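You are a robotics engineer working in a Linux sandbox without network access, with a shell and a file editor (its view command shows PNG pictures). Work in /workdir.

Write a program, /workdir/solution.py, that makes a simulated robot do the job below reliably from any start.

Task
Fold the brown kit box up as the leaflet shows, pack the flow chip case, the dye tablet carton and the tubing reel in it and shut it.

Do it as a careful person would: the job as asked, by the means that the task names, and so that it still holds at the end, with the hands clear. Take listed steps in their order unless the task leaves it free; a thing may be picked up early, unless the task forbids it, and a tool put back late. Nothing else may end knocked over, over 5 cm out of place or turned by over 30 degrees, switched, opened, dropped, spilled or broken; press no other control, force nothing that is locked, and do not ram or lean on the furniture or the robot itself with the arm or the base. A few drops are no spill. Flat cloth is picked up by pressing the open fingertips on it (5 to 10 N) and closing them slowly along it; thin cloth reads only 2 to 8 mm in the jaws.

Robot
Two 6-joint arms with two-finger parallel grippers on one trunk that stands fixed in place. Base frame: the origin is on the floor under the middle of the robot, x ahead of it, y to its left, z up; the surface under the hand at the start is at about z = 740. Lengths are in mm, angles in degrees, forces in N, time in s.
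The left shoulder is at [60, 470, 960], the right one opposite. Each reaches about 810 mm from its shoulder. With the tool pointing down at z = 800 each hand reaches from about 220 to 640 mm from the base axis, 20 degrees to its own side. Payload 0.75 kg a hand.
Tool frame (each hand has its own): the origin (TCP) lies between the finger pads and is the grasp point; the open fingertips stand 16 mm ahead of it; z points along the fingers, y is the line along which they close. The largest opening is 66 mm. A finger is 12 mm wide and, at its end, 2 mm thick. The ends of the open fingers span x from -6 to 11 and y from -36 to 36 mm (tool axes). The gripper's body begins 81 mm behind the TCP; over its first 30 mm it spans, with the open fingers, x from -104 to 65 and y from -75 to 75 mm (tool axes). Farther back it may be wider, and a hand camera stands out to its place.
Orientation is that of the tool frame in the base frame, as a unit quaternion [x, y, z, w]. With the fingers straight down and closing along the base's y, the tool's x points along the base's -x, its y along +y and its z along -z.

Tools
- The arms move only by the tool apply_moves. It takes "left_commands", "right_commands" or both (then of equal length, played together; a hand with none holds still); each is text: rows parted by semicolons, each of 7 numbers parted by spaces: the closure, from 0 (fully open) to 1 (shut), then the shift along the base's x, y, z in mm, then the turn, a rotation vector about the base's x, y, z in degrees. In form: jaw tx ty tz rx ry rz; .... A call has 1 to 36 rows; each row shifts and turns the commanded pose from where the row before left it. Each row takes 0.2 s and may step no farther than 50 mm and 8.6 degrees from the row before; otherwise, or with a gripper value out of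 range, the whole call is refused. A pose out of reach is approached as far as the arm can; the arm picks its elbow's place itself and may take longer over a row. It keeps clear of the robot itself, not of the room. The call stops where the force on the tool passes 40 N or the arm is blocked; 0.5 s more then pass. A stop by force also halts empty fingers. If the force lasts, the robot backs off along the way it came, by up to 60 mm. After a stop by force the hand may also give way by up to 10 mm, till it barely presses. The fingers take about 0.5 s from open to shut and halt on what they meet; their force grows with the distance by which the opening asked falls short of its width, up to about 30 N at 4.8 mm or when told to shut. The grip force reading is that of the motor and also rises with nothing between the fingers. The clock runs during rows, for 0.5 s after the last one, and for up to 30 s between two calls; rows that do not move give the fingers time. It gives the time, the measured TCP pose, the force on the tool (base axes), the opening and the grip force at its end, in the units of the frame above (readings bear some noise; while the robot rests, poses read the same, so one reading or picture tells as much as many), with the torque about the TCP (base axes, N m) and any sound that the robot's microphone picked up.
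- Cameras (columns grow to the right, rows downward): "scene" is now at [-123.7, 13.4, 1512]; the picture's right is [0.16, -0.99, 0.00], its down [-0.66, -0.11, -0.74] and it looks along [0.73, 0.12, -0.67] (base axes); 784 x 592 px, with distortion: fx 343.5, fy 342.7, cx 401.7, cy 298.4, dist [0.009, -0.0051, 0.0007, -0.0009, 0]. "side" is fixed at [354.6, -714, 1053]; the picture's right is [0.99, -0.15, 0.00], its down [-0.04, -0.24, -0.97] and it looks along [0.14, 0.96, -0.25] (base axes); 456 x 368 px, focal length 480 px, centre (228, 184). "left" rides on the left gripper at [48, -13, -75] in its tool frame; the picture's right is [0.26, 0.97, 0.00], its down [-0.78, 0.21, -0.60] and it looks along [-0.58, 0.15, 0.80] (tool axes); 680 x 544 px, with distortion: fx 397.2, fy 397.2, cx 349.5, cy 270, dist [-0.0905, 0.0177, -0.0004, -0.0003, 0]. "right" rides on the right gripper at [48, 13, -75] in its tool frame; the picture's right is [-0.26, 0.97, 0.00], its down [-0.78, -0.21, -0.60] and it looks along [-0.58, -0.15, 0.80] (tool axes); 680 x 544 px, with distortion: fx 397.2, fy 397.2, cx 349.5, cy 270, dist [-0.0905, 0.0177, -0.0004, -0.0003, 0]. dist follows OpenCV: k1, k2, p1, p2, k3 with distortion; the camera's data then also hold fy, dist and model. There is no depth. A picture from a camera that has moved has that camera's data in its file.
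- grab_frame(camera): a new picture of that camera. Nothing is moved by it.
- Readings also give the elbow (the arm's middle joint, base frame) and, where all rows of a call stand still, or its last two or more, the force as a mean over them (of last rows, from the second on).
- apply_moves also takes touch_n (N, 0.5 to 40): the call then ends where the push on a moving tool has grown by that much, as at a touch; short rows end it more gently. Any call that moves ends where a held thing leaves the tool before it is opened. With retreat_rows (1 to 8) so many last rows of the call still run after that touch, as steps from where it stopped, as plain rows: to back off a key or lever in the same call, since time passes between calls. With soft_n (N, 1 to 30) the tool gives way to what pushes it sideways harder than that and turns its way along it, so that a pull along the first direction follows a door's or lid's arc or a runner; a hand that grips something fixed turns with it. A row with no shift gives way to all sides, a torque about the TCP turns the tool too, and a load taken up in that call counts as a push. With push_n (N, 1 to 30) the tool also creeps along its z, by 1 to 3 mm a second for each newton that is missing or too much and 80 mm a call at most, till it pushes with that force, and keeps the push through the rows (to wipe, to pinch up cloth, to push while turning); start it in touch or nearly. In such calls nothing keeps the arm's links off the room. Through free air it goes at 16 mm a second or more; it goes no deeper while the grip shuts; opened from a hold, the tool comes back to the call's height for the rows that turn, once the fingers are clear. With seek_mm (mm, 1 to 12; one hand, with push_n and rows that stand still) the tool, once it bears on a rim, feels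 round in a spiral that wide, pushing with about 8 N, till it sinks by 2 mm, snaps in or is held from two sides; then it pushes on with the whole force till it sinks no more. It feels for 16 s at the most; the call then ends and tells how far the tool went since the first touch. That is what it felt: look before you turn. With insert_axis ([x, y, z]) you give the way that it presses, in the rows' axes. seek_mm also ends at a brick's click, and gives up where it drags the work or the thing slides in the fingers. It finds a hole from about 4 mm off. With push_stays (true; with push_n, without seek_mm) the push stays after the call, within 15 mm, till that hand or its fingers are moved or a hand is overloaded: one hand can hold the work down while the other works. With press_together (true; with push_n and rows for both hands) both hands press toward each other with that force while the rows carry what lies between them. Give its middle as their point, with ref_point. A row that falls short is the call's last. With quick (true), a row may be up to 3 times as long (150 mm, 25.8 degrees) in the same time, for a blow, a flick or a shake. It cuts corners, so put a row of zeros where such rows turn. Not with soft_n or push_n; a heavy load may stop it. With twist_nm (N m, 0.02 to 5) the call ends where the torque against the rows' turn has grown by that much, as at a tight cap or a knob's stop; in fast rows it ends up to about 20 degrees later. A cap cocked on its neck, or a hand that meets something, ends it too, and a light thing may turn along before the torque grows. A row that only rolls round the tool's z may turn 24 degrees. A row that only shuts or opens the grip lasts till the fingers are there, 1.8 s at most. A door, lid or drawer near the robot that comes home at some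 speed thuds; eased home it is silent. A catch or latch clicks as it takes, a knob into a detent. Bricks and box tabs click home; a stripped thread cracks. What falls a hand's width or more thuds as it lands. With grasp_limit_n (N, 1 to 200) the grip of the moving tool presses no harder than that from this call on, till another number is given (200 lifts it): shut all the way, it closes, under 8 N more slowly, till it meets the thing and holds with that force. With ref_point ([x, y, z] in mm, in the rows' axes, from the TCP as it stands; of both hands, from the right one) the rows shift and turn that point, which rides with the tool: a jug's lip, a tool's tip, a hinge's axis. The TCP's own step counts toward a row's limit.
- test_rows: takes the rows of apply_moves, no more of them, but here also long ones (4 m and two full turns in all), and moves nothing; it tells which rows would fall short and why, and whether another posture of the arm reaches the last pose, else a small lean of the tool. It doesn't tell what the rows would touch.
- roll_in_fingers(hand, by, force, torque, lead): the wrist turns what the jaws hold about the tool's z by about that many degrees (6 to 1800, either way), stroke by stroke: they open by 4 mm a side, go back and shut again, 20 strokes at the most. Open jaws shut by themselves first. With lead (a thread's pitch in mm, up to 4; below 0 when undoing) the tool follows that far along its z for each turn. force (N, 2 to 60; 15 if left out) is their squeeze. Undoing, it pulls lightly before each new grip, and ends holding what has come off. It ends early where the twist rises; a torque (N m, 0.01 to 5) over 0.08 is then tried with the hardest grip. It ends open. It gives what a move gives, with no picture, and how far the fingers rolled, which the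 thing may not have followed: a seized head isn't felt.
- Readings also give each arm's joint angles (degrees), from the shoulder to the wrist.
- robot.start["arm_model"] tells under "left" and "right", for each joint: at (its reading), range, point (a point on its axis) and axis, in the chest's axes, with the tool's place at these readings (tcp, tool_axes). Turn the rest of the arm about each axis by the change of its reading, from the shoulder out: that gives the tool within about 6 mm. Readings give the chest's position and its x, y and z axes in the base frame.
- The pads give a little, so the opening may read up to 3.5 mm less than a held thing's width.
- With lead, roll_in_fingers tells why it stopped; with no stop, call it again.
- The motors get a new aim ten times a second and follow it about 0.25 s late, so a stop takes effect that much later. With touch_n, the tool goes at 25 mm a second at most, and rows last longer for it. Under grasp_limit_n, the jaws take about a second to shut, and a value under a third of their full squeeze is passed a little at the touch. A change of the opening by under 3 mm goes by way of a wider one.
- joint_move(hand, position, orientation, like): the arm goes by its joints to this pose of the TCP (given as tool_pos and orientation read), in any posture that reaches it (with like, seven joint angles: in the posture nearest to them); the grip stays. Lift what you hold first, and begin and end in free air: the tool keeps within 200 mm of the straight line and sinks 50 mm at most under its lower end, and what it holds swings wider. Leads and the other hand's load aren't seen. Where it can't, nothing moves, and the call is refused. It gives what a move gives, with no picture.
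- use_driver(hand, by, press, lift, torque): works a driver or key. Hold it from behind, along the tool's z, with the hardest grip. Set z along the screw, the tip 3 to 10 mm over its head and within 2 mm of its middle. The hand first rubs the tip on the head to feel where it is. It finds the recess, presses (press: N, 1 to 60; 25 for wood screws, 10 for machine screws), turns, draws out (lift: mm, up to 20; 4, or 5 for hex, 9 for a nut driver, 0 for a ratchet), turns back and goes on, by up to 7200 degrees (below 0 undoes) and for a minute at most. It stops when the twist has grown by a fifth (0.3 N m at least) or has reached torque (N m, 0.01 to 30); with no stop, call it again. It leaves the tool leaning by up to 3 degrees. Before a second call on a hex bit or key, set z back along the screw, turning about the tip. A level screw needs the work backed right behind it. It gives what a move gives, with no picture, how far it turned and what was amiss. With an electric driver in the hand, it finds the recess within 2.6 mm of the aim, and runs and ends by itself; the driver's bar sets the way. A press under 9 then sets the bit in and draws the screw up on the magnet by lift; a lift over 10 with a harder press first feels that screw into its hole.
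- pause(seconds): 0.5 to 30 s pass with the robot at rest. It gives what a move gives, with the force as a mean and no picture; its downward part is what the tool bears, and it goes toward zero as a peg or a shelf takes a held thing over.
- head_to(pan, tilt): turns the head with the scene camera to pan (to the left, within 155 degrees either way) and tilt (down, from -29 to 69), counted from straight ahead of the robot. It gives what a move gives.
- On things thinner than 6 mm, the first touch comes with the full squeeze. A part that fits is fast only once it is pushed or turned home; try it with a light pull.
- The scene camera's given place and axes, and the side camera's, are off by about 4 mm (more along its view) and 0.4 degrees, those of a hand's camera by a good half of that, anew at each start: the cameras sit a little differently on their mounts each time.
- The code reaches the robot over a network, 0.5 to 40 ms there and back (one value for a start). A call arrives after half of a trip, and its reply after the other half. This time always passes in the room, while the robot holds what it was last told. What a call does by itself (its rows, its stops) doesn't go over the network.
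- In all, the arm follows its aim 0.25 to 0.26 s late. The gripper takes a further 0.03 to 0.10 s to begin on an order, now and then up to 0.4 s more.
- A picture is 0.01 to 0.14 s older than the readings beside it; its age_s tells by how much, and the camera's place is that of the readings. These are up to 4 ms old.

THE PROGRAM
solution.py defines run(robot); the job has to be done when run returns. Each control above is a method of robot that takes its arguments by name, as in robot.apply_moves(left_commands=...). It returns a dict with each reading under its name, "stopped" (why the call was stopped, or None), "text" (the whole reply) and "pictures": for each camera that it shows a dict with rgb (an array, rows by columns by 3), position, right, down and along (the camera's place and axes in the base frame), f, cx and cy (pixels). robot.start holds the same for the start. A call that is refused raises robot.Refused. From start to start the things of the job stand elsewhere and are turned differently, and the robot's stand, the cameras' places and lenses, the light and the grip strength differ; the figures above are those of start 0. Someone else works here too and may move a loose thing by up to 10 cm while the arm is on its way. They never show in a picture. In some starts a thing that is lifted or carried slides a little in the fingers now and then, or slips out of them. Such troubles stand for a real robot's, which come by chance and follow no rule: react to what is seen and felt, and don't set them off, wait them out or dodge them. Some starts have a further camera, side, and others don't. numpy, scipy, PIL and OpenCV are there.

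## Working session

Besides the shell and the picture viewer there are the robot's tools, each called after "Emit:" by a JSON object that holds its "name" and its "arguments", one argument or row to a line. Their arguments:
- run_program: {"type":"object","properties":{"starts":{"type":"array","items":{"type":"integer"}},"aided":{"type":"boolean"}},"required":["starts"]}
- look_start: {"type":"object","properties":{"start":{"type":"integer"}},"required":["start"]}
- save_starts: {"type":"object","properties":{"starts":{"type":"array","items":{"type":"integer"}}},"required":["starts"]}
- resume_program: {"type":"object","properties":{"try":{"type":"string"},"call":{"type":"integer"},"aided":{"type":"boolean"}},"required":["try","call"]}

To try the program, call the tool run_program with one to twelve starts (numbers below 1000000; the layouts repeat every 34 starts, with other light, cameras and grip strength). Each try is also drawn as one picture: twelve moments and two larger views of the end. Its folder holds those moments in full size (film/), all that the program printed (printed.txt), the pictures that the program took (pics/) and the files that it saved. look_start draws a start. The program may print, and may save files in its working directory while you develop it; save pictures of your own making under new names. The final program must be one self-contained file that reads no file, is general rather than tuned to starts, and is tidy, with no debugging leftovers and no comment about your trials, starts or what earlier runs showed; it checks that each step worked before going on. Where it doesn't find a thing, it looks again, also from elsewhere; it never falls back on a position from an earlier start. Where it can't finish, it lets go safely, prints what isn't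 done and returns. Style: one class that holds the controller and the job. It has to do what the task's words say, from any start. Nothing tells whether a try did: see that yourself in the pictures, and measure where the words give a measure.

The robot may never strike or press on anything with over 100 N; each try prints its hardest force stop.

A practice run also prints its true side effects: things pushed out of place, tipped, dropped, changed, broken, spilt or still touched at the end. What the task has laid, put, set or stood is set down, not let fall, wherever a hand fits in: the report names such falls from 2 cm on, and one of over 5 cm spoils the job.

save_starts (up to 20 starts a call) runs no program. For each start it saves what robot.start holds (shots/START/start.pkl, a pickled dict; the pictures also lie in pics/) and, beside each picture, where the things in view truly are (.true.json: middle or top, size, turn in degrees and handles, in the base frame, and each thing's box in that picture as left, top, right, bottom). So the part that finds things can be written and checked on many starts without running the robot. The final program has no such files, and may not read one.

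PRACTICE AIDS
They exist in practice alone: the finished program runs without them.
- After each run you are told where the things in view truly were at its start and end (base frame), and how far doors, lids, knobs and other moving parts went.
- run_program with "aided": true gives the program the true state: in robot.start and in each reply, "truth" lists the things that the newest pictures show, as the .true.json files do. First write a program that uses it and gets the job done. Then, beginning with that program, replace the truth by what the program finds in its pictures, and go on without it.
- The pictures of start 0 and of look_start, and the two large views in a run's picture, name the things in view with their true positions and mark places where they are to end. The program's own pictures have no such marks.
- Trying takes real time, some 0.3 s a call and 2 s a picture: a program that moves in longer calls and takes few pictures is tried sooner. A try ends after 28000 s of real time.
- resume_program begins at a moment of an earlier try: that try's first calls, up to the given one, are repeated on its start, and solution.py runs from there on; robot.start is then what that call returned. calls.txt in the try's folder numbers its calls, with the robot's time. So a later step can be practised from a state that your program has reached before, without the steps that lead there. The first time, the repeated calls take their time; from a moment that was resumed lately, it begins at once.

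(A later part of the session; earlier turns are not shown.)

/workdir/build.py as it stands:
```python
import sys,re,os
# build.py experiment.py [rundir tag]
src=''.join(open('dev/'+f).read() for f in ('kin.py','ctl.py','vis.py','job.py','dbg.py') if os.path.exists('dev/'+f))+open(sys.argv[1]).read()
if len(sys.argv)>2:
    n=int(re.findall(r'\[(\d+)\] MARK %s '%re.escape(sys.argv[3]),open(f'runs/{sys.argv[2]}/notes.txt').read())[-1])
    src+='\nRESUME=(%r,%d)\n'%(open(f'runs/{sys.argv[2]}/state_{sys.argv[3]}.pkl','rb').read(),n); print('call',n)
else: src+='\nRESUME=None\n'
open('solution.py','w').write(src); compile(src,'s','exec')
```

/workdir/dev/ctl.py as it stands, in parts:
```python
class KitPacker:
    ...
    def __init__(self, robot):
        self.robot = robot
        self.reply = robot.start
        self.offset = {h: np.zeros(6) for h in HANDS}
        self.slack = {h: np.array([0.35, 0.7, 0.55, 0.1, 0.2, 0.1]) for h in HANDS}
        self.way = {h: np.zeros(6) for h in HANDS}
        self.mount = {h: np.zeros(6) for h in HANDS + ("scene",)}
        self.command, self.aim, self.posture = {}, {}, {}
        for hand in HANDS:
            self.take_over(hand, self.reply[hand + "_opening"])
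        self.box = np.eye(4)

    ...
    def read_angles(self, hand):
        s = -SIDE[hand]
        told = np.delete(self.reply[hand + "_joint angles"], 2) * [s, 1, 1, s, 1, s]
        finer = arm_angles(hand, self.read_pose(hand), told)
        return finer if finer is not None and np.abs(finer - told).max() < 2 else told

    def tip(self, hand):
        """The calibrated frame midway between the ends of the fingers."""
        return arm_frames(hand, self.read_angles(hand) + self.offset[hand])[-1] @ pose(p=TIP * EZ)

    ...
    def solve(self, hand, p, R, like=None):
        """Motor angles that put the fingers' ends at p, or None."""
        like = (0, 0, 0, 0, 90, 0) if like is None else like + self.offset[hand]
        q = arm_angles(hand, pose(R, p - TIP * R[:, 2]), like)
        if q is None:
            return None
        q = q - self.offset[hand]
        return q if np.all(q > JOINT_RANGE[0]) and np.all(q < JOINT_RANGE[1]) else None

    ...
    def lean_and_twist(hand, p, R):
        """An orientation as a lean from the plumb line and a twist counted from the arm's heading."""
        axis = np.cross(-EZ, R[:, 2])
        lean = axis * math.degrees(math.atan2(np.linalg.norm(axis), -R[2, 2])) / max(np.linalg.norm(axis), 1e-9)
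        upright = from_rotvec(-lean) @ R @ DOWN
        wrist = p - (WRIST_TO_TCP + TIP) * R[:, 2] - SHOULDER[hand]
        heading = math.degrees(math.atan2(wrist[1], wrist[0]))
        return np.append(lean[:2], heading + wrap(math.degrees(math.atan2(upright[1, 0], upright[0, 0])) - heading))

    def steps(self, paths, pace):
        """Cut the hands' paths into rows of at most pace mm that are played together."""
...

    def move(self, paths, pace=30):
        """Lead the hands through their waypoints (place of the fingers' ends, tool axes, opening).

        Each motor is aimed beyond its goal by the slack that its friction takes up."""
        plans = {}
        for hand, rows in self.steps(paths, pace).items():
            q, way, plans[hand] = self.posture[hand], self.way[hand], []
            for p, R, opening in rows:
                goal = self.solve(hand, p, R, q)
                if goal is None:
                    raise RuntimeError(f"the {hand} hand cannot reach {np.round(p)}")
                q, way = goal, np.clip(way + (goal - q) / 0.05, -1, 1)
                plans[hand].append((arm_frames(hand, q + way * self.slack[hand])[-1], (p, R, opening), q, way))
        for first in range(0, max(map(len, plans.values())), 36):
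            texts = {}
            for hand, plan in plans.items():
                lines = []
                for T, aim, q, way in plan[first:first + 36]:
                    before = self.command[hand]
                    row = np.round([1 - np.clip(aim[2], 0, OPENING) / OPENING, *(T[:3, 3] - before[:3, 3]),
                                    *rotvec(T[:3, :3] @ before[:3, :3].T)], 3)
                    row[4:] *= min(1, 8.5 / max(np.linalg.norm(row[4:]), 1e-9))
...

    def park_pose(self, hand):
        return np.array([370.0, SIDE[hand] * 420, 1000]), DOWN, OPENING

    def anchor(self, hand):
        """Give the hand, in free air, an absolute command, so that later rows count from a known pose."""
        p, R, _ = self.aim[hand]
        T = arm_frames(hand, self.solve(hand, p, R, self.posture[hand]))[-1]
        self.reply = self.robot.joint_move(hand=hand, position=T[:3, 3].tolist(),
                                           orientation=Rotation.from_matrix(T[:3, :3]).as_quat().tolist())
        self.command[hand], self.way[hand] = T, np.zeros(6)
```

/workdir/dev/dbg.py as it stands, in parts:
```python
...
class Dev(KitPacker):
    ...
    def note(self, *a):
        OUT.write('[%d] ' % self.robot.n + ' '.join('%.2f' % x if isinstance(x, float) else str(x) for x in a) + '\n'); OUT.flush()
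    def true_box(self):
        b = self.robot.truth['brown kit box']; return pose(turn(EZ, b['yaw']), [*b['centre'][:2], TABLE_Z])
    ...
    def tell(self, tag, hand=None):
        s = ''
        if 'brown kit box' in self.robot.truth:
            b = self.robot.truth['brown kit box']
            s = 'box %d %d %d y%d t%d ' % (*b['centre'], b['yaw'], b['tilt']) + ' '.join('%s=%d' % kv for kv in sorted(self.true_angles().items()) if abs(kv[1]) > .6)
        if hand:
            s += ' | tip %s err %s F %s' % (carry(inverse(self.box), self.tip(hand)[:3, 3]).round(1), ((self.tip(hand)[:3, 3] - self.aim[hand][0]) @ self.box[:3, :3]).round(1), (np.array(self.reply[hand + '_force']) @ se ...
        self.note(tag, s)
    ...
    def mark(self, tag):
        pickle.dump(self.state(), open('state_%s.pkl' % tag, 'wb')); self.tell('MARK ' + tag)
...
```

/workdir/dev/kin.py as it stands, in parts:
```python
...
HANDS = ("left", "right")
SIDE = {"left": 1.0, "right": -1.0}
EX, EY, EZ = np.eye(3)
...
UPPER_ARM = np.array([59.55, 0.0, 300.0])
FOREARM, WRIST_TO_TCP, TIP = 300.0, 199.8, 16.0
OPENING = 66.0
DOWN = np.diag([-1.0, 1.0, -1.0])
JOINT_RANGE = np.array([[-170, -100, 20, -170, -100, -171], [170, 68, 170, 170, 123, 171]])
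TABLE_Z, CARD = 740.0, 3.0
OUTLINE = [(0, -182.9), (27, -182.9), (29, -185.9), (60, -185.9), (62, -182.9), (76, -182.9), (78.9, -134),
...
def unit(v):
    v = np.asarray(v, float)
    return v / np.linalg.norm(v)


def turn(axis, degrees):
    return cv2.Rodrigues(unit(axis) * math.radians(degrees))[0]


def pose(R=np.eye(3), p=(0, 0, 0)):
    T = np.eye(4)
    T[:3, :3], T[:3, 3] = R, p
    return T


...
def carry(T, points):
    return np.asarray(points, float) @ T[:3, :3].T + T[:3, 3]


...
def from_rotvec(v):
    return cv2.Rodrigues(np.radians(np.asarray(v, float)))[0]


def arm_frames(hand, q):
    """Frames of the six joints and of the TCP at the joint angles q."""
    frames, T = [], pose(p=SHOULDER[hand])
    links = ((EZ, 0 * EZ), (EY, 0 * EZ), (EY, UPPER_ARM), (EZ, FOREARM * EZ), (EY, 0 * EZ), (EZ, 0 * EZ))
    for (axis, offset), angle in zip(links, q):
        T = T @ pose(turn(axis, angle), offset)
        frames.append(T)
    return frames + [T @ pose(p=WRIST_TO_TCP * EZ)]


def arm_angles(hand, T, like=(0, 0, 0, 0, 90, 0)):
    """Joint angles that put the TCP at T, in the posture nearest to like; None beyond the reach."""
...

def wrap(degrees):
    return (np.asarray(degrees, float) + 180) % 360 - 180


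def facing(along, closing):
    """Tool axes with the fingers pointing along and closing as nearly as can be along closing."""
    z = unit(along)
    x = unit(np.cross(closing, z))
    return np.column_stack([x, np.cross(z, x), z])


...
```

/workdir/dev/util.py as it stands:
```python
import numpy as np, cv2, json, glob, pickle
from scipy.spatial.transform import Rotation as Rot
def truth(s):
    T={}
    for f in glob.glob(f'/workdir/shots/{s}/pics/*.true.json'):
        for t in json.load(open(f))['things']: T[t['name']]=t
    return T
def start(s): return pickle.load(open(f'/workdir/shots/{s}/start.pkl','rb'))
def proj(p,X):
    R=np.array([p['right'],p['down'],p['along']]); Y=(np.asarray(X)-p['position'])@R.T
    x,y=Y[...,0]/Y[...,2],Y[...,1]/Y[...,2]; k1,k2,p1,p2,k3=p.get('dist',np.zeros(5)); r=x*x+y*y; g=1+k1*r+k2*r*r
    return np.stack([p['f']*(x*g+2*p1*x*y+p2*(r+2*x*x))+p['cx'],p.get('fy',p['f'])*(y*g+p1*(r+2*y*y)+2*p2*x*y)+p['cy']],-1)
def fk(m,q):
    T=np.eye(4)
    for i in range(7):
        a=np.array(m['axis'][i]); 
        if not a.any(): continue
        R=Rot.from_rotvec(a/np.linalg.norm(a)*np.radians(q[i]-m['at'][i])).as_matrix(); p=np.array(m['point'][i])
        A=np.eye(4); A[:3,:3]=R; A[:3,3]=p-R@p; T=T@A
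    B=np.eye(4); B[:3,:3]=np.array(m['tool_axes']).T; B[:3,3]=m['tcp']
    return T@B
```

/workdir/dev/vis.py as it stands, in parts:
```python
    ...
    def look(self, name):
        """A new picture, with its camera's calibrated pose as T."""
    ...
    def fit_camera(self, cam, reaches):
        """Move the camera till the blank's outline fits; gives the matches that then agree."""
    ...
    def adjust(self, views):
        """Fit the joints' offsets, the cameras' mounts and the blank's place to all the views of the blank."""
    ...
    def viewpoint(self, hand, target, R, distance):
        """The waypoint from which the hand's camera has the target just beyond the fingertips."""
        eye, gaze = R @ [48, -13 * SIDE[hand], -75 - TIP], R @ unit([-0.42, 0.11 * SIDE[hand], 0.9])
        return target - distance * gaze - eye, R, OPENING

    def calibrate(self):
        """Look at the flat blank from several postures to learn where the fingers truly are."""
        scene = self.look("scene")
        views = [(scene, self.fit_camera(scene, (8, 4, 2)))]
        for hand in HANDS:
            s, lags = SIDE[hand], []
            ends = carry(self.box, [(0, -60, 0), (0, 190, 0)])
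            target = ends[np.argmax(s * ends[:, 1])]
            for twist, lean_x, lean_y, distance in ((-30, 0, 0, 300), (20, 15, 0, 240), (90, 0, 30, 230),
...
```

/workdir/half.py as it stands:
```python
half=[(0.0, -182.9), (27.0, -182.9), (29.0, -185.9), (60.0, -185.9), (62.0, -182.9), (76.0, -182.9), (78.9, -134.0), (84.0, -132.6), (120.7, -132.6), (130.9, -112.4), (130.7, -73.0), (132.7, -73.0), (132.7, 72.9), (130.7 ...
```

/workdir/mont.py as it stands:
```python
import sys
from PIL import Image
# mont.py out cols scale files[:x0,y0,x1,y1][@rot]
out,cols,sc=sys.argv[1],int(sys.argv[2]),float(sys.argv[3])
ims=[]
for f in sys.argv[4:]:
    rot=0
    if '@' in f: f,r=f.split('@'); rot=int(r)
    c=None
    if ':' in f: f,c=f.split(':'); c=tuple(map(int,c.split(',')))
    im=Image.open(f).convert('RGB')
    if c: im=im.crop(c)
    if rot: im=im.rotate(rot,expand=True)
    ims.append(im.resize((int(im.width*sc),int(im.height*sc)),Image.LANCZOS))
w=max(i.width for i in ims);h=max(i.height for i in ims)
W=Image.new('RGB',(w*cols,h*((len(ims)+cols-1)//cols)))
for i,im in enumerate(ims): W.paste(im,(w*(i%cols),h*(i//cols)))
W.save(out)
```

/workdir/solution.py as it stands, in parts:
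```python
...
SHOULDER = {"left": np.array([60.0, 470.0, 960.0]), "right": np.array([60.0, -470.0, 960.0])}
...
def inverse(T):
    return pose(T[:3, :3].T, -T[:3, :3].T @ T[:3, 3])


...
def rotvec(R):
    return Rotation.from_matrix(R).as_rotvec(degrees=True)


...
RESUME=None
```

```bash
cd /workdir; python3 - <<'E'
s=open('dev/kin.py').read()
s=s.replace("FOREARM, WRIST_TO_TCP, TIP = 300.0, 199.8, 16.0","""FOREARM, WRIST_TO_TCP = 300.0, 199.8
TIP = np.array([3.0, 0.0, 16.0])
TIP_WIDTH, TIP_THICKNESS = 9.5, 2.0
JOINT_AXES = (EZ, EY, EY, EZ, EY, EZ)
LINK_MASSES = ((1, (20, 0, 200), 0.8), (2, (0, 0, 110), 0.32), (3, (0, 0, -50), 0.41), (5, (0, 0, 83), 0.71))""")
s=s.replace('''    links = ((EZ, 0 * EZ), (EY, 0 * EZ), (EY, UPPER_ARM), (EZ, FOREARM * EZ), (EY, 0 * EZ), (EZ, 0 * EZ))
    for (axis, offset), angle in zip(links, q):
''','''    for axis, offset, angle in zip(JOINT_AXES, (0 * EZ, 0 * EZ, UPPER_ARM, FOREARM * EZ, 0 * EZ, 0 * EZ), q):
''')
s=s.replace('''def wrap(''','''def gravity_torques(q):
    """What the arm's weight puts on each joint, in N m."""
    frames, torques = arm_frames("left", q), np.zeros(6)
    for link, centre, mass in LINK_MASSES:
        at = carry(frames[link], centre)
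        for i in range(link + 1):
            arm, axis = at - frames[i][:3, 3], frames[i][:3, :3] @ JOINT_AXES[i]
            torques[i] += 0.00981 * mass * (arm[0] * axis[1] - arm[1] * axis[0])
    return torques


def wrap(''')
open('dev/kin.py','w').write(s)
s=open('dev/ctl.py').read()
s=s.replace("TIP * EZ","TIP").replace("p - TIP * R[:, 2]","p - R @ TIP").replace("p - (WRIST_TO_TCP + TIP) * R[:, 2]","p - R @ (TIP + WRIST_TO_TCP * EZ)")
s=s.replace('''        self.slack = {h: np.array([0.35, 0.7, 0.55, 0.1, 0.2, 0.1]) for h in HANDS}
''','''        self.lead = {h: LEAD.copy() for h in HANDS}
        self.lags = {h: [] for h in HANDS}
        self.trim = {h: np.zeros(6) for h in HANDS}
''')
i=s.index('    def move(');j=s.index('        for first in range')
s=s[:i]+'''    def plan(self, paths, pace=30):
        """The commanded poses for these paths, or None if the arms cannot follow them.

        Each motor is aimed beyond its goal by what friction and the arm's weight take up."""
        plans = {}
        for hand, rows in self.steps(paths, pace).items():
            q, way, plans[hand] = self.posture[hand], self.way[hand], []
            for p, R, opening in rows:
                goal = self.solve(hand, p, R, q)
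                if goal is None or np.abs(goal - q).max() > 25:
                    return None
                goal = goal + self.trim[hand]
                q, way = goal, np.clip(way + (goal - q) / 0.05, -1, 1)
                lead = (self.lead[hand] * [way, gravity_torques(q), np.ones(6)]).sum(0)
                plans[hand].append((arm_frames(hand, q + lead)[-1], (p, R, opening), q, way))
        return plans

    def move(self, paths, pace=30):
        """Lead the hands through their waypoints: place of the fingers' ends, tool axes, opening."""
        plans = self.plan(paths, pace)
        if plans is None:
            raise RuntimeError(f"no reach to {[np.round(path[-1][0]).tolist() for path in paths.values()]}")
'''+s[j:]
s=s.replace('''    def park_pose''','''    def learn_lag(self, hand):
        """Refit the lead to what the motors, at rest in free air, have lagged behind their commands."""
        q = self.read_angles(hand)
        asked = arm_angles(hand, self.command[hand], q)
        self.lags[hand].append([self.way[hand], gravity_torques(q), np.ones(6), asked - q])
        seen = np.array(self.lags[hand][-40:])
        for i in range(6):
            A, prior = seen[:, :3, i], np.diag((0.2 / LEAD_SPREAD[:, i]) ** 2)
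            self.lead[hand][:, i] = np.linalg.solve(A.T @ A + prior, A.T @ seen[:, 3, i] + prior @ LEAD[:, i])
        self.lead[hand][0] = np.maximum(self.lead[hand][0], 0)

    def settle(self, hands, within=0.8, tries=4):
        """Trim the commands, in free air, till the hands are where they are meant to be."""
        for _ in range(tries):
            off = [h for h in hands if np.linalg.norm(self.tip(h)[:3, 3] - self.aim[h][0]) > within]
            self.note('settle', *[(self.tip(h)[:3, 3] - self.aim[h][0]).round(1) for h in hands])
            if not off:
                return
            for hand in off:
                miss = self.posture[hand] - self.trim[hand] - self.read_angles(hand)
                self.trim[hand] = np.clip(self.trim[hand] + 0.85 * miss, -2, 2)
            self.move({h: [self.aim[h]] * 2 for h in off})

    def reach(self, paths, pace=30, within=0.8):
        """Move through free air and come to rest exactly."""
        for hand in paths:
            self.trim[hand] = np.zeros(6)
        self.move({h: list(path) + [path[-1]] for h, path in paths.items()}, pace)
        for hand in paths:
            before = self.lead[hand].copy()
            self.learn_lag(hand)
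            self.trim[hand] = ((before - self.lead[hand]) * self.lags[hand][-1][:3]).sum(0)
            self.posture[hand] = self.posture[hand] + self.trim[hand]
        self.settle(list(paths), within)

    def park_pose''')
open('dev/ctl.py','w').write(s)
s=open('dev/kin.py').read()
s=s.replace("TABLE_Z, CARD","""# How far each motor lags, in degrees: against its way, per N m of weight, and at all times.
LEAD = np.array([[0.25, 0.6, 0.4, 0.1, 0.15, 0.25], [0, -0.13, -0.2, -1.2, -1.0, 0], [0.0] * 6])
LEAD_SPREAD = np.array([[0.15, 0.2, 0.2, 0.1, 0.1, 0.1], [0.1, 0.06, 0.1, 1.0, 1.0, 0.1], [0.15, 0.4, 0.4, 0.2, 0.2, 0.2]])

TABLE_Z, CARD""")
open('dev/kin.py','w').write(s)
s=open('dev/vis.py').read()
s=s.replace("R @ [48, -13 * SIDE[hand], -75 - TIP]","R @ ([48, -13 * SIDE[hand], -75] - TIP)")
s=s[:s.index('    def calibrate')]+'''    def next_viewpoint(self, hand, taken, rng):
        """A viewpoint over the blank, within easy reach, that is most unlike the postures taken."""
        best, score = None, -1
        for _ in range(120):
            R = from_rotvec([*rng.uniform(-32, 32, 2), 0]) @ turn(EZ, rng.uniform(-180, 180)) @ DOWN
            target = carry(self.box, [0, rng.uniform(-40, 130), 0])
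            view = self.viewpoint(hand, target, R, rng.uniform(230, 320))
            p, q = view[0], self.solve(hand, view[0], R)
            body = p - 120 * R[:, 2]
            if (q is None or q[2] < 30 or q[4] < 25 or p[2] < TABLE_Z + 70 or unit(target - p)[2] > -0.72
                    or not 270 < body[0] < self.box[0, 3] + 70 or p[0] < 250 or SIDE[hand] * body[1] < -120):
                continue
            novelty = min([np.linalg.norm((q - t) * [1, 1.5, 1.5, 1, 1, 0.5]) for t in taken] + [-abs(q[5]) + 400])
            if novelty > score and self.plan({hand: [view]}, 45):
                best, score = view, novelty
        return best

    def calibrate(self):
        """Look at the flat blank from several postures to learn where the fingers truly are."""
        scene = self.look("scene")
        views = [(scene, self.fit_camera(scene, (8, 4, 2)))]
        rng = np.random.default_rng(0)
        for hand in HANDS:
            taken = []
            while len(taken) < 12 and sum(cam["name"] == hand for cam, _ in views) < 7:
                self.reach({hand: [self.next_viewpoint(hand, taken, rng)] * 2}, 45, within=50)
                taken.append(self.posture[hand])
                cam = self.look(hand)
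                matches = self.fit_camera(cam, (45, 30, 15, 8, 4, 3))
                if matches:
                    views.append((cam, matches))
                    e = self.adjust(views)
                    self.note('cal',hand,len(matches[0]),e,self.offset[hand],self.mount[hand])
                    for h in HANDS:
                        T = arm_frames(h, self.posture[h] + self.offset[h])[-1] @ pose(p=TIP)
                        self.aim[h] = (T[:3, 3], T[:3, :3], OPENING)
            self.move({hand: [self.park_pose(hand)]}, 45)
'''
open('dev/vis.py','w').write(s)
E
cat > dev/job.py <<'E'

    # ------------------------------------------------------------------ poses at the box

    def at(self, hand, point, along, closing, opening=0.0, finger=None):
        """A waypoint, given in the box's axes, that has the lowest corner of the fingers' ends at point.

        With finger (a direction) it is the inner face of the finger on that side that lies there."""
        R = facing(along, closing)
        p = np.array(point, float)
        if finger is not None:
            p -= R[:, 1] * np.sign(R[:, 1] @ finger) * opening / 2
        p[2] += abs(R[2, 0]) * TIP_WIDTH / 2 + abs(R[2, 1]) * TIP_THICKNESS
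        return carry(self.box, p), self.box[:3, :3] @ R, opening

    @staticmethod
    def raised(waypoint, by):
        return (waypoint[0] + by * EZ,) + tuple(waypoint[1:])
E
cat > e3.py <<'E'
def experiment(d):
    if not RESUME:
        d.box=d.true_box()
        d.move({h:[d.park_pose(h)] for h in HANDS},45)
        for h in HANDS: d.anchor(h)
        d.reply=d.robot.head_to(pan=0,tilt=55)
        d.calibrate()
        d.note(d.box[:2].ravel(),d.true_box()[:2].ravel(),d.lead,d.mount,d.offset)
        d.look('scene'); d.mark('cal')
    tn=lambda a: math.tan(math.radians(a))
    hold=d.at('right',(-45,45,3),(-tn(15),-tn(35),-1),(1,0,0))
    W=lambda u,z: d.at('left',(u,-45,z),(tn(10),tn(40),-1),(-1,0,0),50,finger=(-1,0,0))
    d.reach({'right':[d.raised(hold,100),d.raised(hold,8)]})
    d.move({'right':[hold,d.raised(hold,-5)]},4); d.tell('hold','right')
    d.reach({'left':[W(-140,100),W(-140,6)]})
    d.look('scene');d.look('side')
    d.move({'left':[W(-140,0)]},3); d.tell('down','left')
    for u in (-134,-130,-126):
        d.move({'left':[W(u,0)]},3); d.tell('in','left')
    d.look('left'); d.look('right'); d.look('side'); d.mark('edge')
    for a in (3,6,10,15,20,30,40,50,60,70,80,90):
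        r=51.2-7
        d.move({'left':[W(-81.5-r*math.cos(math.radians(a)),(51.2-max(0,a-30)/4)*math.sin(math.radians(a))-min(a,20)/5)]},3); d.tell('a%d'%a,'left')
        if a in (20,60,90): d.look('side')
    d.move({'left':[W(-140,35)]},8); d.tell('off','left')
    d.reply=d.robot.pause(seconds=5); d.tell('wait'); d.look('side')
E
python3 build.py e3.py
```

```text
(no output)
```

Emit:
{"name": "run_program", "arguments": {
  "starts": [2],
  "aided": true
}}

```text
start 2: the program ran to its end; ended at 170 s after 80 calls; force stops 0; side effects: kitbox is still touched; picture: runs/008_start2/film.png
truly, at the start (base frame, mm): brown kit box middle [409.0, 7.0, 741.0], turned -174.0 degrees; flow chip case middle [539.0, 295.0, 749.0], turned 75.0 degrees; brown kit box inside top [409.0, 6.0, 743.0], turned -174.0 degrees; dye tablet carton middle [351.0, 259.0, 749.0], turned 76.0 degrees; tubing reel middle [324.0, -370.0, 749.0], turned -8.0 degrees; brown kit box right back ear middle [312.0, -105.0, 741.0], turned to 0.0 degrees (shut 90.0, open 0.0); brown kit box right lid wing middle [333.0, -204.0, 741.0], turned to 0.0 degrees (shut 90.0, open 0.0); brown kit box back wall middle [419.0, -95.0, 741.0], turned to -0.0 degrees (shut 90.0, open 0.0); brown kit box lid middle [429.0, -191.0, 741.0], turned to 0.0 degrees (shut 90.0, open 0.0); brown kit box right side middle [302.0, -4.0, 741.0], turned to -0.0 degrees (shut 90.0, open 0.0); brown kit box inner wall middle [393.0, 166.0, 741.0], turned to -0.0 degrees (shut 90.0, open 0.0); brown kit box lid flap middle [438.0, -283.0, 741.0], turned to 0.0 degrees (shut 90.0, open 0.0); brown kit box wall top middle [395.0, 138.0, 741.0], turned to -0.0 degrees (shut 90.0, open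 0.0); brown kit box left back ear middle [525.0, -83.0, 741.0], turned to 0.0 degrees (shut 90.0, open 0.0); brown kit box left lid wing middle [525.0, -185.0, 741.0], turned to 0.0 degrees (shut 90.0, open 0.0); brown kit box front wall middle [398.0, 109.0, 741.0], turned to -0.0 degrees (shut 90.0, open 0.0)
truly, at the end (base frame, mm): brown kit box middle [410.0, 11.0, 741.0], turned -171.0 degrees; flow chip case middle [539.0, 295.0, 749.0], turned 75.0 degrees; brown kit box inside top [410.0, 9.0, 743.0], turned -171.0 degrees; dye tablet carton middle [351.0, 259.0, 749.0], turned 76.0 degrees; tubing reel middle [324.0, -370.0, 749.0], turned -8.0 degrees; brown kit box back wall middle [425.0, -91.0, 741.0], turned to 0.0 degrees (shut 90.0, open 0.0); brown kit box left side middle [516.0, 26.0, 741.0], turned to 0.0 degrees (shut 90.0, open 0.0); brown kit box left front ear middle [500.0, 128.0, 742.0], turned to 0.0 degrees (shut 90.0, open 0.0); brown kit box left back ear middle [531.0, -74.0, 742.0], turned to 0.0 degrees (shut 90.0, open 0.0); brown kit box front wall middle [395.0, 112.0, 742.0], turned to 0.0 degrees (shut 90.0, open 0.0); brown kit box wall top middle [390.0, 140.0, 742.0], turned to -0.0 degrees (shut 90.0, open 0.0); brown kit box lid middle [439.0, -187.0, 742.0], turned to -0.0 degrees (shut 90.0, open 0.0); brown kit box right back ear middle [319.0, -106.0, 742.0], turned to 0.0 degrees (shut 90.0, open 0.0); brown kit box right side middle [304.0, -5.0, 742.0], turned to 0.0 degrees (shut 90.0, open 0.0); brown kit box left lid wing middle [535.0, -175.0, 741.0], turned to 0.0 degrees (shut 90.0, open 0.0); brown kit box inner wall middle [386.0, 168.0, 742.0], turned to -0.0 degrees (shut 90.0, open 0.0)
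truly, parts that move: brown kit box right back ear turns from 90 (shut) to 0 (open) degrees: 0 at the start, 0 to 0 on the way, 0 at the end; brown kit box right lid wing turns from 90 (shut) to 0 (open) degrees: 0 at the start, 0 to 0 on the way, 0 at the end; brown kit box back wall turns from 90 (shut) to 0 (open) degrees: -0 at the start, -0 to -0 on the way, 0 at the end; brown kit box lid turns from 90 (shut) to 0 (open) degrees: 0 at the start, 0 to 0 on the way, -0 at the end; brown kit box right side turns from 90 (shut) to 0 (open) degrees: -0 at the start, -0 to -0 on the way, 0 at the end; brown kit box inner wall turns from 90 (shut) to 0 (open) degrees: -0 at the start, -0 to -0 on the way, -0 at the end; brown kit box lid flap turns from 90 (shut) to 0 (open) degrees: 0 at the start, 0 to 0 on the way, 0 at the end; brown kit box wall top turns from 90 (shut) to 0 (open) degrees: -0 at the start, -0 to -0 on the way, -0 at the end
```

```bash
cd /workdir; R=$(ls -d runs/* | tail -1); cat $R/notes.txt; tail -1 $R/calls.txt; python3 mont.py pics/a.png 3 0.8 $(ls $R/pics/*.png | tail -7)
```

```text
[6] settle [-1.6  0.8  0.4]
[7] cal left 202 0.15 [ 1.8   0.66 -1.26 -4.31  1.77  0.28] [ 0.1   0.32  0.08  0.02 -0.02 -0.01]
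[8] settle [ 3.5 -1.  -0.3]
[9] cal left 159 0.17 [ 1.37 -0.2  -0.18 -4.15  1.6  -0.33] [ 0.3   1.77  3.22  0.   -0.09 -0.08]
[10] settle [-0.2 -1.6  0.5]
[11] cal left 140 0.17 [ 1.21 -0.18 -0.23 -4.08  1.63 -0.54] [ 0.07  1.39  3.35 -0.05 -0.11 -0.08]
[12] settle [-0.5 -0.1 -1. ]
[13] cal left 168 0.20 [ 1.27 -0.16 -0.39 -4.11  1.72 -0.42] [-0.14  0.95  3.87 -0.04 -0.04 -0.03]
[15] settle [-0.   0.3 -1.2]
[16] cal left 164 0.20 [ 1.27 -0.16 -0.39 -4.1   1.71 -0.42] [-0.13  0.96  3.87 -0.04 -0.04 -0.03]
[18] settle [-0.7 -1.2 -0.1]
[19] cal left 132 0.21 [ 1.28 -0.15 -0.4  -4.13  1.72 -0.39] [-0.21  0.89  3.78 -0.05 -0.02 -0.02]
[20] settle [-1.7 -0.2 -0.7]
[21] cal left 143 0.21 [ 1.28 -0.14 -0.4  -4.13  1.73 -0.39] [-0.18  0.99  3.75 -0.04 -0.02 -0.02]
[23] settle [-1.4 -2.  -2.5]
[24] cal right 131 0.21 [-0.8  -0.34  0.83  1.69 -0.68 -3.1 ] [-0.25 -0.23 -0.06 -0.01  0.03  0.  ]
[25] settle [-2.1  1.5  1.5]
[26] cal right 176 0.25 [-0.76  0.19 -0.39  1.95 -0.45 -3.16] [ 1.72  1.44  1.44  0.25 -0.63 -0.43]
[28] settle [ 0.9  2.2 -4.5]
[29] cal right 185 0.33 [-0.62 -0.33  0.24  1.7  -0.68 -2.95] [ 0.73  2.01  3.84  0.15 -0.27 -0.22]
[31] settle [-0.8  1.9  1.8]
[32] cal right 180 0.34 [-0.64 -0.28  0.22  1.73 -0.66 -2.94] [ 1.17  1.76  3.25  0.11 -0.33 -0.27]
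[34] settle [-1.8 -1.8 -6.2]
[35] cal right 153 0.39 [-0.61 -0.32  0.14  1.67 -0.61 -2.75] [ 0.58  2.74  4.49  0.24 -0.2  -0.21]
[36] settle [4.1 1.7 4. ]
[37] cal right 215 0.44 [-0.61 -0.19  0.04  1.71 -0.53 -2.64] [ 0.46  2.23  3.46  0.12 -0.17 -0.19]
[39] settle [1.9 0.1 2.3]
[40] cal right 106 0.46 [-0.61 -0.17  0.02  1.71 -0.53 -2.6 ] [ 0.53  2.12  3.38  0.1  -0.17 -0.21]
[41] [ -0.99   0.11   0.   411.49  -0.11  -0.99   0.     9.41] [ -0.99   0.1    0.   409.    -0.1   -0.99   0.     7.  ] {'left': array([[ 0.3 ,  0.67,  0.39,  0.04,  0.12,  0.33],
       [ 0.  , -0.17, -0.15, -1.13, -1.04,  0.  ],
       [ 0.06,  0.03,  0.13,  0.07, -0.09, -0.08]]), 'right': array([[ 0.3 ,  0.88,  0.75,  0.11,  0.21,  0.22],
       [ 0.  , -0.11, -0.17, -0.92, -1.27,  0.  ],
       [-0.03, -0.38, -0.26, -0.06,  0.17,  0.02]])} {'left': array([-0.93,  1.46,  3.43, -0.02,  0.11,  0.1 ]), 'right': array([ 0.53,  2.12,  3.38,  0.1 , -0.17, -0.21]), 'scene': array([-1.91, -2.47, -4.63,  0.12, -0.34, -0.31])} {'left': array([ 2.01, -0.07, -0.44, -4.07,  1.76, -0.11]), 'right': array([-0.61, -0.17,  0.02,  1.71, -0.53, -2.6 ])}
[42] MARK cal box 409 7 741 y-174 t0 
[43] settle [2.2 2.8 2. ]
[44] settle [-1.5 -1.5 -0.9]
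[45] settle [-0.4  1.   1. ]
[46] settle [ 1.9 -0.1  0.4]
[48] hold box 412 10 741 y-174 t0  | tip [-48.   43.7   7.2] err [-3.  -1.3  6.2] F [4.1 2.5 6.9]
[49] settle [ 0.2  1.4 -1.4]
[50] settle [ 1.3 -0.2  0.5]
[51] settle [-2.   1.1 -3.8]
[52] settle [-0.2 -1.6  2.8]
[56] down box 412 11 741 y-174 t0  | tip [-115.1  -47.7    8. ] err [ 0.1 -0.5  2.1] F [ 3.4 -2.1  1.4]
[57] in box 412 11 741 y-174 t0  | tip [-111.6  -49.     8. ] err [-2.4 -1.9  2.2] F [-5.6  3.4 -0.5]
[58] in box 411 11 741 y-173 t0  | tip [-109.4  -51.     7.9] err [-4.2 -3.8  2.1] F [-5.5  3.1 -0.9]
[59] in box 411 11 741 y-173 t0  | tip [-108.6  -52.1    7.8] err [-7.3 -5.   2. ] F [-6.2  3.2 -0.7]
[62] MARK edge box 411 11 741 y-173 t0 
[63] a3 box 410 11 741 y-172 t0  | tip [-108.   -52.4    7.8] err [-7.2 -5.2 -0.1] F [-5.1  2.1 -0.9]
[64] a6 box 409 10 741 y-172 t0  | tip [-106.4  -53.4    8.5] err [-5.7 -6.2 -1.5] F [-5.7  1.8 -2. ]
[65] a10 box 409 10 741 y-172 t0  | tip [-105.9  -52.7   10.7] err [-5.6 -5.5 -2. ] F [-3.4  1.9 -1.3]
[66] a15 box 409 10 741 y-172 t0  | tip [-98.5 -48.4  12.1] err [ 0.9 -1.2 -4. ] F [-1.4  1.2 -1.6]
[67] a20 box 409 10 741 y-172 t0  | tip [-98.3 -48.   17.5] err [-0.1 -0.8 -1.8] F [-3.2  2.8 -2.1]
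[69] a30 box 409 10 741 y-172 t0  | tip [-95.4 -48.5  25.6] err [-0.4 -1.3 -1.8] F [-2.4  1.8 -2.3]
[70] a40 box 409 10 741 y-172 t0  | tip [-89.7 -49.   30.6] err [ 0.9 -1.9 -2.5] F [-3.2  1.7 -1.9]
[71] a50 box 410 10 741 y-172 t0  | tip [-85.1 -48.6  34.5] err [ 0.  -1.5 -2.7] F [-2.4  2.  -1.4]
[72] a60 box 410 10 741 y-172 t0  | tip [-78.6 -48.1  37.8] err [ 0.2 -1.  -1.8] F [-3.2  2.2 -1.9]
[74] a70 box 410 10 741 y-172 t0  | tip [-71.9 -48.   38.5] err [-0.1 -0.9 -2. ] F [-4.1  3.  -2.4]
[75] a80 box 410 10 741 y-172 t0  | tip [-63.4 -47.3  38.1] err [ 1.  -0.1 -1.8] F [-4.1  2.9 -1.3]
[76] a90 box 410 10 741 y-172 t0  | tip [-56.  -48.4  35.2] err [ 0.7 -1.3 -2.8] F [-3.   2.1 -3.1]
[78] off box 410 10 741 y-172 t0  | tip [-114.6  -48.2   41.8] err [ 0.6 -1.   1. ] F [ 3.2 -2.   0.5]
[79] wait box 410 11 741 y-171 t0 
80 170.1 s grab_frame
```

View /workdir/pics/a.png

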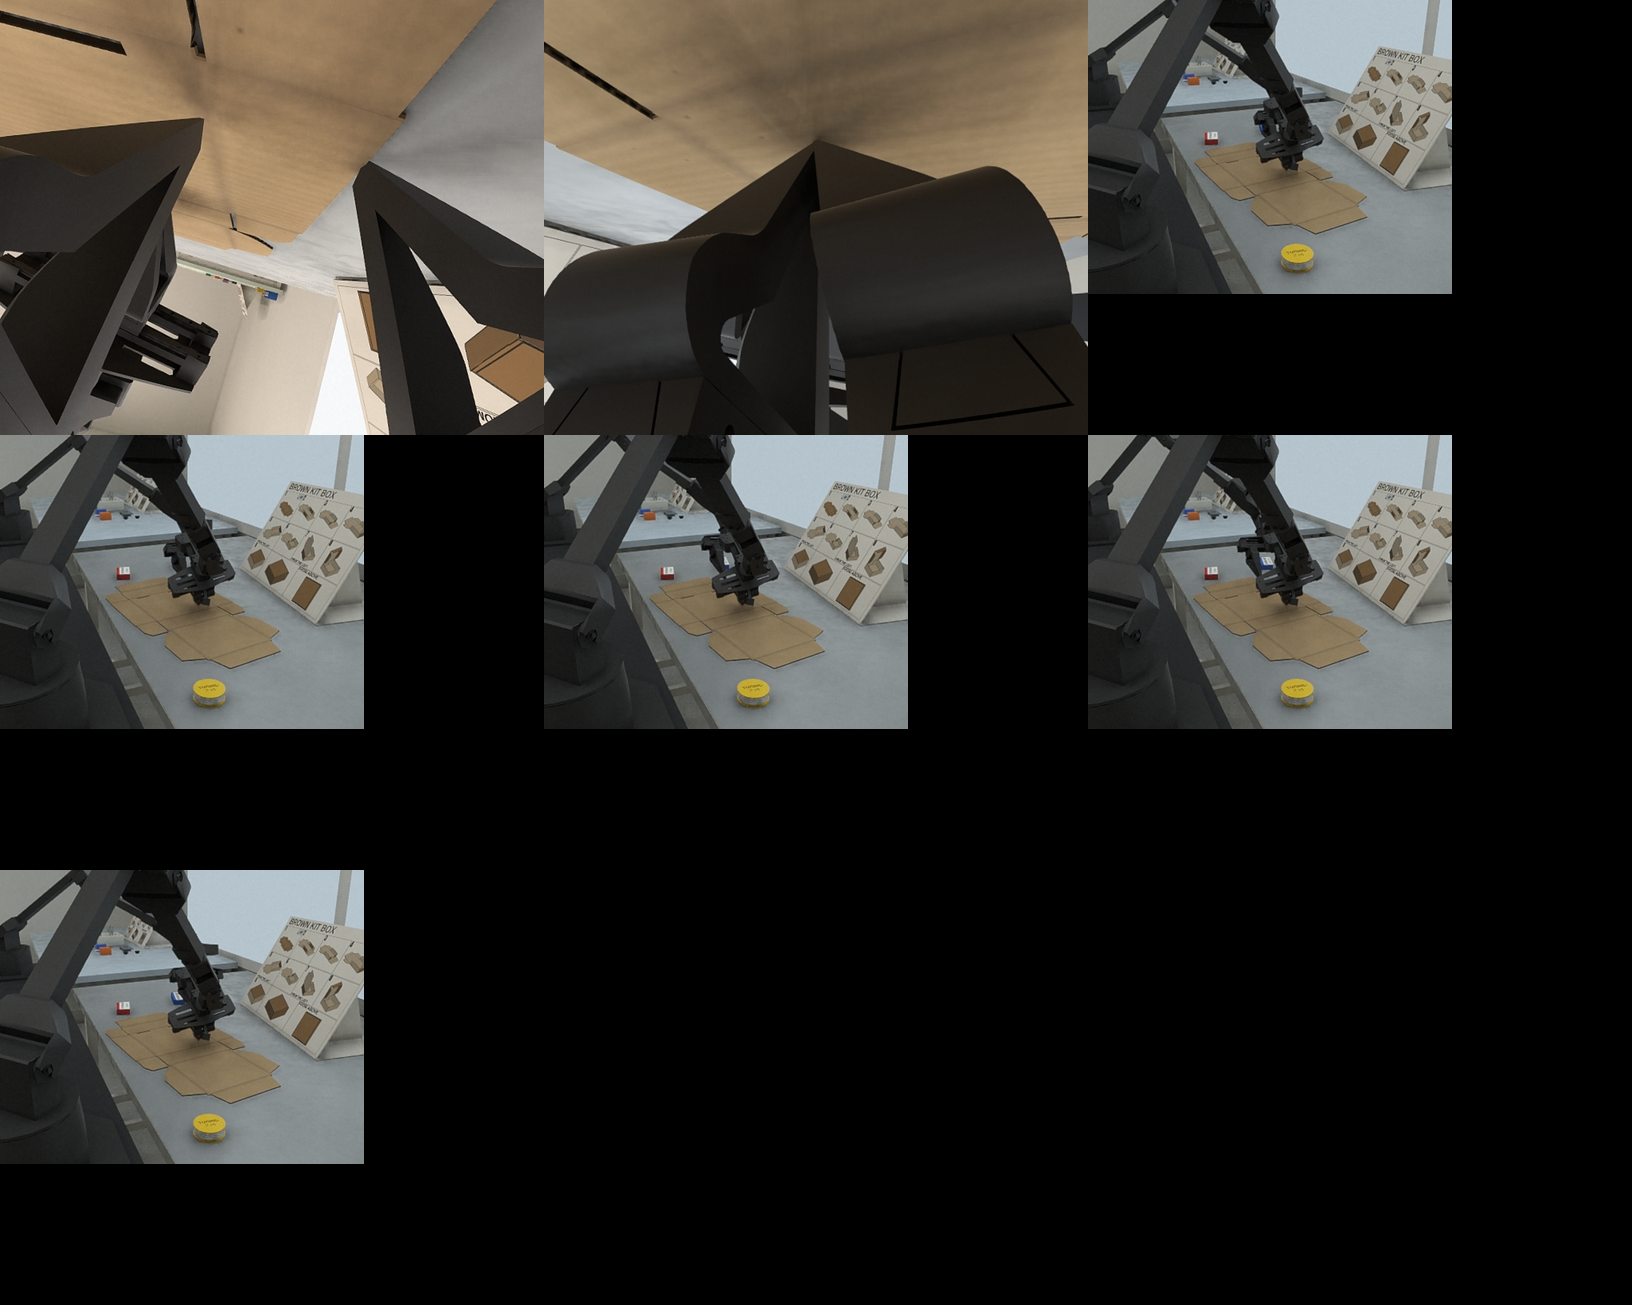

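```bash
cd /workdir
cat > t9.py <<'E'
from t2 import *
res=pickle.load(open('fit.pkl','rb'))
def fk2(h,q,x):
    T=pose(p=SHOULDER[h])@pose(from_rotvec([x[3],x[4],0]),x[:3])
    for i,(axis,offset,angle) in enumerate(zip(JOINT_AXES,(0*EZ,0*EZ,UPPER_ARM+x[5]*EZ,(FOREARM+x[6])*EZ,0*EZ,0*EZ),q)): T=T@pose(turn(axis,angle),offset)
    return T@pose(p=WRIST_TO_TCP*EZ)
for S in (2,8):
    for H in HANDS:
        D=[]
        for s,h,C,r,T0,T,n,e,sd in res:
            if s!=S or h!=H: continue
            Tr=pose(Rotation.from_quat(r[h+'_orientation']).as_matrix(),r[h+'_tool_pos']); Tt=T@inverse(T0)@Tr; q=arm_angles(h,Tr)
            if n>=140 and sd<2.5 and e<.15: D.append((q,Tr,Tt,gravity_torques(q)))
        def err(x):
            o=[]
            for q,Tr,Tt,g in D:
                T=fk2(H,q+x[:6]+x[12:18]*g+x[18:24]*np.tanh(g/.03)+x[24:30]*q/100+x[37:43]*np.sin(np.radians(q))+x[43:49]*np.cos(np.radians(q)),x[30:37])@pose(from_rotvec(x[9:12]),x[6:9])
                o.append(np.r_[T[:3,3]-Tt[:3,3],3*rotvec(T[:3,:3]@Tt[:3,:3].T)])
            return np.array(o)
        for name,idx in (('none',[]),('grav',[13,14,15,16]),('play',[21,22]),('gain',range(24,30)),('base',range(30,35)),('len',[35,36]),('sin',range(37,49))):
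            idx=list(range(12))+list(idx)
            def f(y):
                x=np.zeros(49); x[idx]=y; return err(x)
            r=least_squares(lambda y:np.r_[f(y).ravel(),y*.1],np.zeros(len(idx))); print(S,H,name,np.sqrt((f(r.x)**2).mean()).round(2),r.x[6:9],r.x[12:])
E
python3 t9.py
```

```text
2 left none 0.32 [-2.74  1.92  1.4 ] []
2 left grav 0.31 [-2.7   1.89  1.15] [-0.02  0.1  -0.1  -0.06]
2 left play 0.32 [-2.75  1.92  1.5 ] [0.01 0.02]
2 left gain 0.31 [-2.7   1.9   1.09] [ 0.01 -0.31 -0.17  0.14 -0.02  0.02]
2 left base 0.1 [-3.05  0.92  1.67] [ 3.9   3.08 -0.26 -0.27  0.03]
2 left len 0.3 [-2.68  1.88  0.89] [-0.82  0.22]
2 left sin 0.3 [-2.74  1.89  1.18] [-0.49 -0.38  0.3   0.05  0.42  0.02  0.46 -0.27  0.18  0.2   0.14  0.01]
2 right none 0.67 [-2.22 -0.7   1.19] []
2 right grav 0.56 [-2.19 -0.59  1.62] [0.06 0.2  0.75 0.05]
2 right play 0.66 [-2.12 -0.64  1.33] [0.07 0.01]
2 right gain 0.45 [-2.74 -0.86  2.38] [ 0.9   0.19 -0.56 -0.27 -0.18 -0.08]
2 right base 0.13 [-2.79 -0.6   1.46] [-2.09 -4.49 -0.01  0.2  -0.12]
2 right len 0.33 [-2.02 -0.73 -0.64] [-2.85 -2.31]
2 right sin 0.42 [-2.71 -0.91  2.55] [ 0.35  0.82 -0.4  -0.28  0.24  0.01 -0.38  1.6   0.42  0.17  0.29 -0.18]
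8 left none 0.15 [-1.99 -0.71  1.11] []
8 left grav 0.15 [-2.05 -0.71  1.08] [ 0.01 -0.13 -0.14  0.06]
8 left play 0.15 [-2.   -0.71  1.06] [-0.02  0.  ]
8 left gain 0.14 [-2.   -0.71  1.05] [-0.06  0.21  0.16  0.11  0.06  0.02]
8 left base 0.12 [-1.87 -0.37  1.08] [-1.3  -0.81  0.63  0.07 -0.03]
8 left len 0.15 [-2.01 -0.7   1.2 ] [ 0.2 -0.1]
8 left sin 0.14 [-1.96 -0.77  1.16] [-0.85  0.37 -0.19  0.06 -0.02  0.    0.64  0.28 -0.19 -0.02 -0.02 -0.02]
8 right none 0.36 [ 0.88 -0.85  0.84] []
8 right grav 0.32 [ 0.96 -0.84  1.21] [ 0.02  0.09  0.59 -0.17]
8 right play 0.35 [ 0.94 -0.81  0.96] [ 0.07 -0.03]
8 right gain 0.26 [ 0.68 -0.91  1.81] [ 0.44  0.14 -0.23 -0.43 -0.02 -0.02]
8 right base 0.14 [ 0.5  -0.59  1.4 ] [-1.07 -2.1  -0.18  0.05  0.04]
8 right len 0.22 [ 1.16 -0.72 -0.15] [-1.71 -1.05]
8 right sin 0.26 [ 0.67 -0.88  1.83] [ 0.33  0.17 -0.01 -0.26 -0.13  0.    0.02  0.2   0.13  0.01 -0.   -0.04]
```

```bash
cd /workdir; cat > t7.py <<'E'
from t2 import *
rd=lambda r,h: pose(Rotation.from_quat(r[h+'_orientation']).as_matrix(),r[h+'_tool_pos'])
def jac(h,q):
    F=arm_frames(h,q); ax=[F[i][:3,:3]@a for i,a in enumerate([EZ,EY,EY,EZ,EY,EZ])]
    return np.array([np.r_[np.cross(a,(F[-1][:3,3]-F[i][:3,3])/1000),a] for i,a in enumerate(ax)]).T
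def show(tag,H,C,r):
    q=arm_angles(H,rd(r,H)); print(tag,arm_angles(H,C)-q,-jac(H,q).T@np.r_[r[H+'_force'],r[H+'_wrist_torque']],r[H+'_force'],r[H+'_wrist_torque'])
L=pickle.load(open('runs/006_start26/log.pkl','rb'))
for tag,H,C,r in L[-19:-6:2]: show(tag,H,C,r)
shots,log=pickle.load(open('runs/008_start2/log.pkl','rb'))
for c in shots[1:15:2]+shots[-7:-5]: show(c['name'],c['name'],c['state']['command'][c['name']],c['reply'])
E
python3 t7.py
```

```text
press [ 0.2   1.47 -1.45 -1.23 -0.1   0.94] [-0.45  0.26 -0.05 -0.18 -0.13 -0.05] [-0.9, 0.8, 0.8] [-0.02, -0.01, -0.05]
press [ 0.22  1.66 -1.52 -1.23 -0.22  0.97] [ 0.06  0.65 -0.5   0.03 -0.6  -0.02] [-2.7, -0.9, 2.6] [-0.04, 0.02, -0.02]
press [ 0.22  2.23 -1.54 -1.23 -0.77  0.97] [-0.37  3.91  0.15 -0.12 -1.31 -0.05] [-6.0, -0.9, 10.8] [-0.1, 0.08, -0.05]
press [ 0.24  2.8  -1.55 -1.23 -1.32  0.99] [ 0.19  7.05  0.5   0.07 -2.18 -0.  ] [-9.6, -3.3, 19.1] [-0.08, 0.13, 0.0]
lift [ 0.24  2.49 -1.52 -1.23 -1.05  0.99] [-0.65  7.04  0.3  -0.2  -2.28  0.02] [-10.8, -1.9, 19.3] [-0.04, 0.09, 0.02]
lift [ 0.24  1.28 -1.35 -1.27 -0.11  1.01] [-0.65  2.95  1.   -0.21 -0.31  0.01] [-1.9, 0.8, 6.7] [0.0, -0.02, 0.01]
lift [ 0.24  0.14 -1.39 -1.26  0.22  1.  ] [ 0.14 -0.37  0.18  0.03  0.3  -0.02] [1.2, 0.1, -1.4] [0.01, -0.06, -0.02]
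left [-0.14 -0.15 -1.15  0.1  -0.25  0.35] [ 0.19 -0.67 -0.99  0.15 -0.48  0.03] [-1.6, 1.4, -1.1] [0.02, 0.05, 0.03]
left [ 0.35 -0.9  -0.39 -0.22 -0.07  0.22] [-0.08  0.66  0.19 -0.   -0.2   0.04] [-0.5, 0.8, 1.3] [0.05, 0.0, 0.03]
left [-0.4  -1.65 -0.1   0.51 -0.23 -1.23] [-0.11 -0.    0.96 -0.14  0.51 -0.07] [2.0, -2.9, -0.3] [0.0, 0.01, -0.09]
left [ 0.03 -0.52 -1.34  0.05  0.3   0.09] [-0.09 -0.8  -1.34  0.27 -0.88 -0.03] [-2.2, 4.0, -0.8] [0.0, 0.04, -0.03]
right [ 0.12  0.06 -2.36 -0.69  0.77 -0.75] [ 0.26  0.1  -0.22  0.03 -0.43 -0.01] [-0.7, -1.7, 0.4] [-0.03, 0.02, -0.05]
right [-0.48 -1.87  0.08 -0.07 -0.46 -0.17] [ 0.24  0.33  0.92  0.14  0.38 -0.02] [1.8, 1.8, 0.6] [-0.02, 0.0, -0.04]
right [-0.24 -0.39 -1.19  0.09  0.34  0.44] [ 0.33  0.03 -0.55  0.23 -0.36  0.06] [-1.4, -2.1, 0.1] [-0.02, -0.04, 0.04]
left [-1.01 -1.78 -0.3  -0.12  0.4   0.13] [-1.5   1.03  2.04  0.25  1.35  0.03] [6.5, -2.5, -0.7] [-0.01, -0.01, 0.04]
right [-0.05 -0.18 -0.38  0.47 -0.14 -0.74] [-0.1   2.72  0.53 -0.09 -0.35  0.02] [-2.7, -2.8, 6.0] [-0.02, 0.0, 0.02]
```

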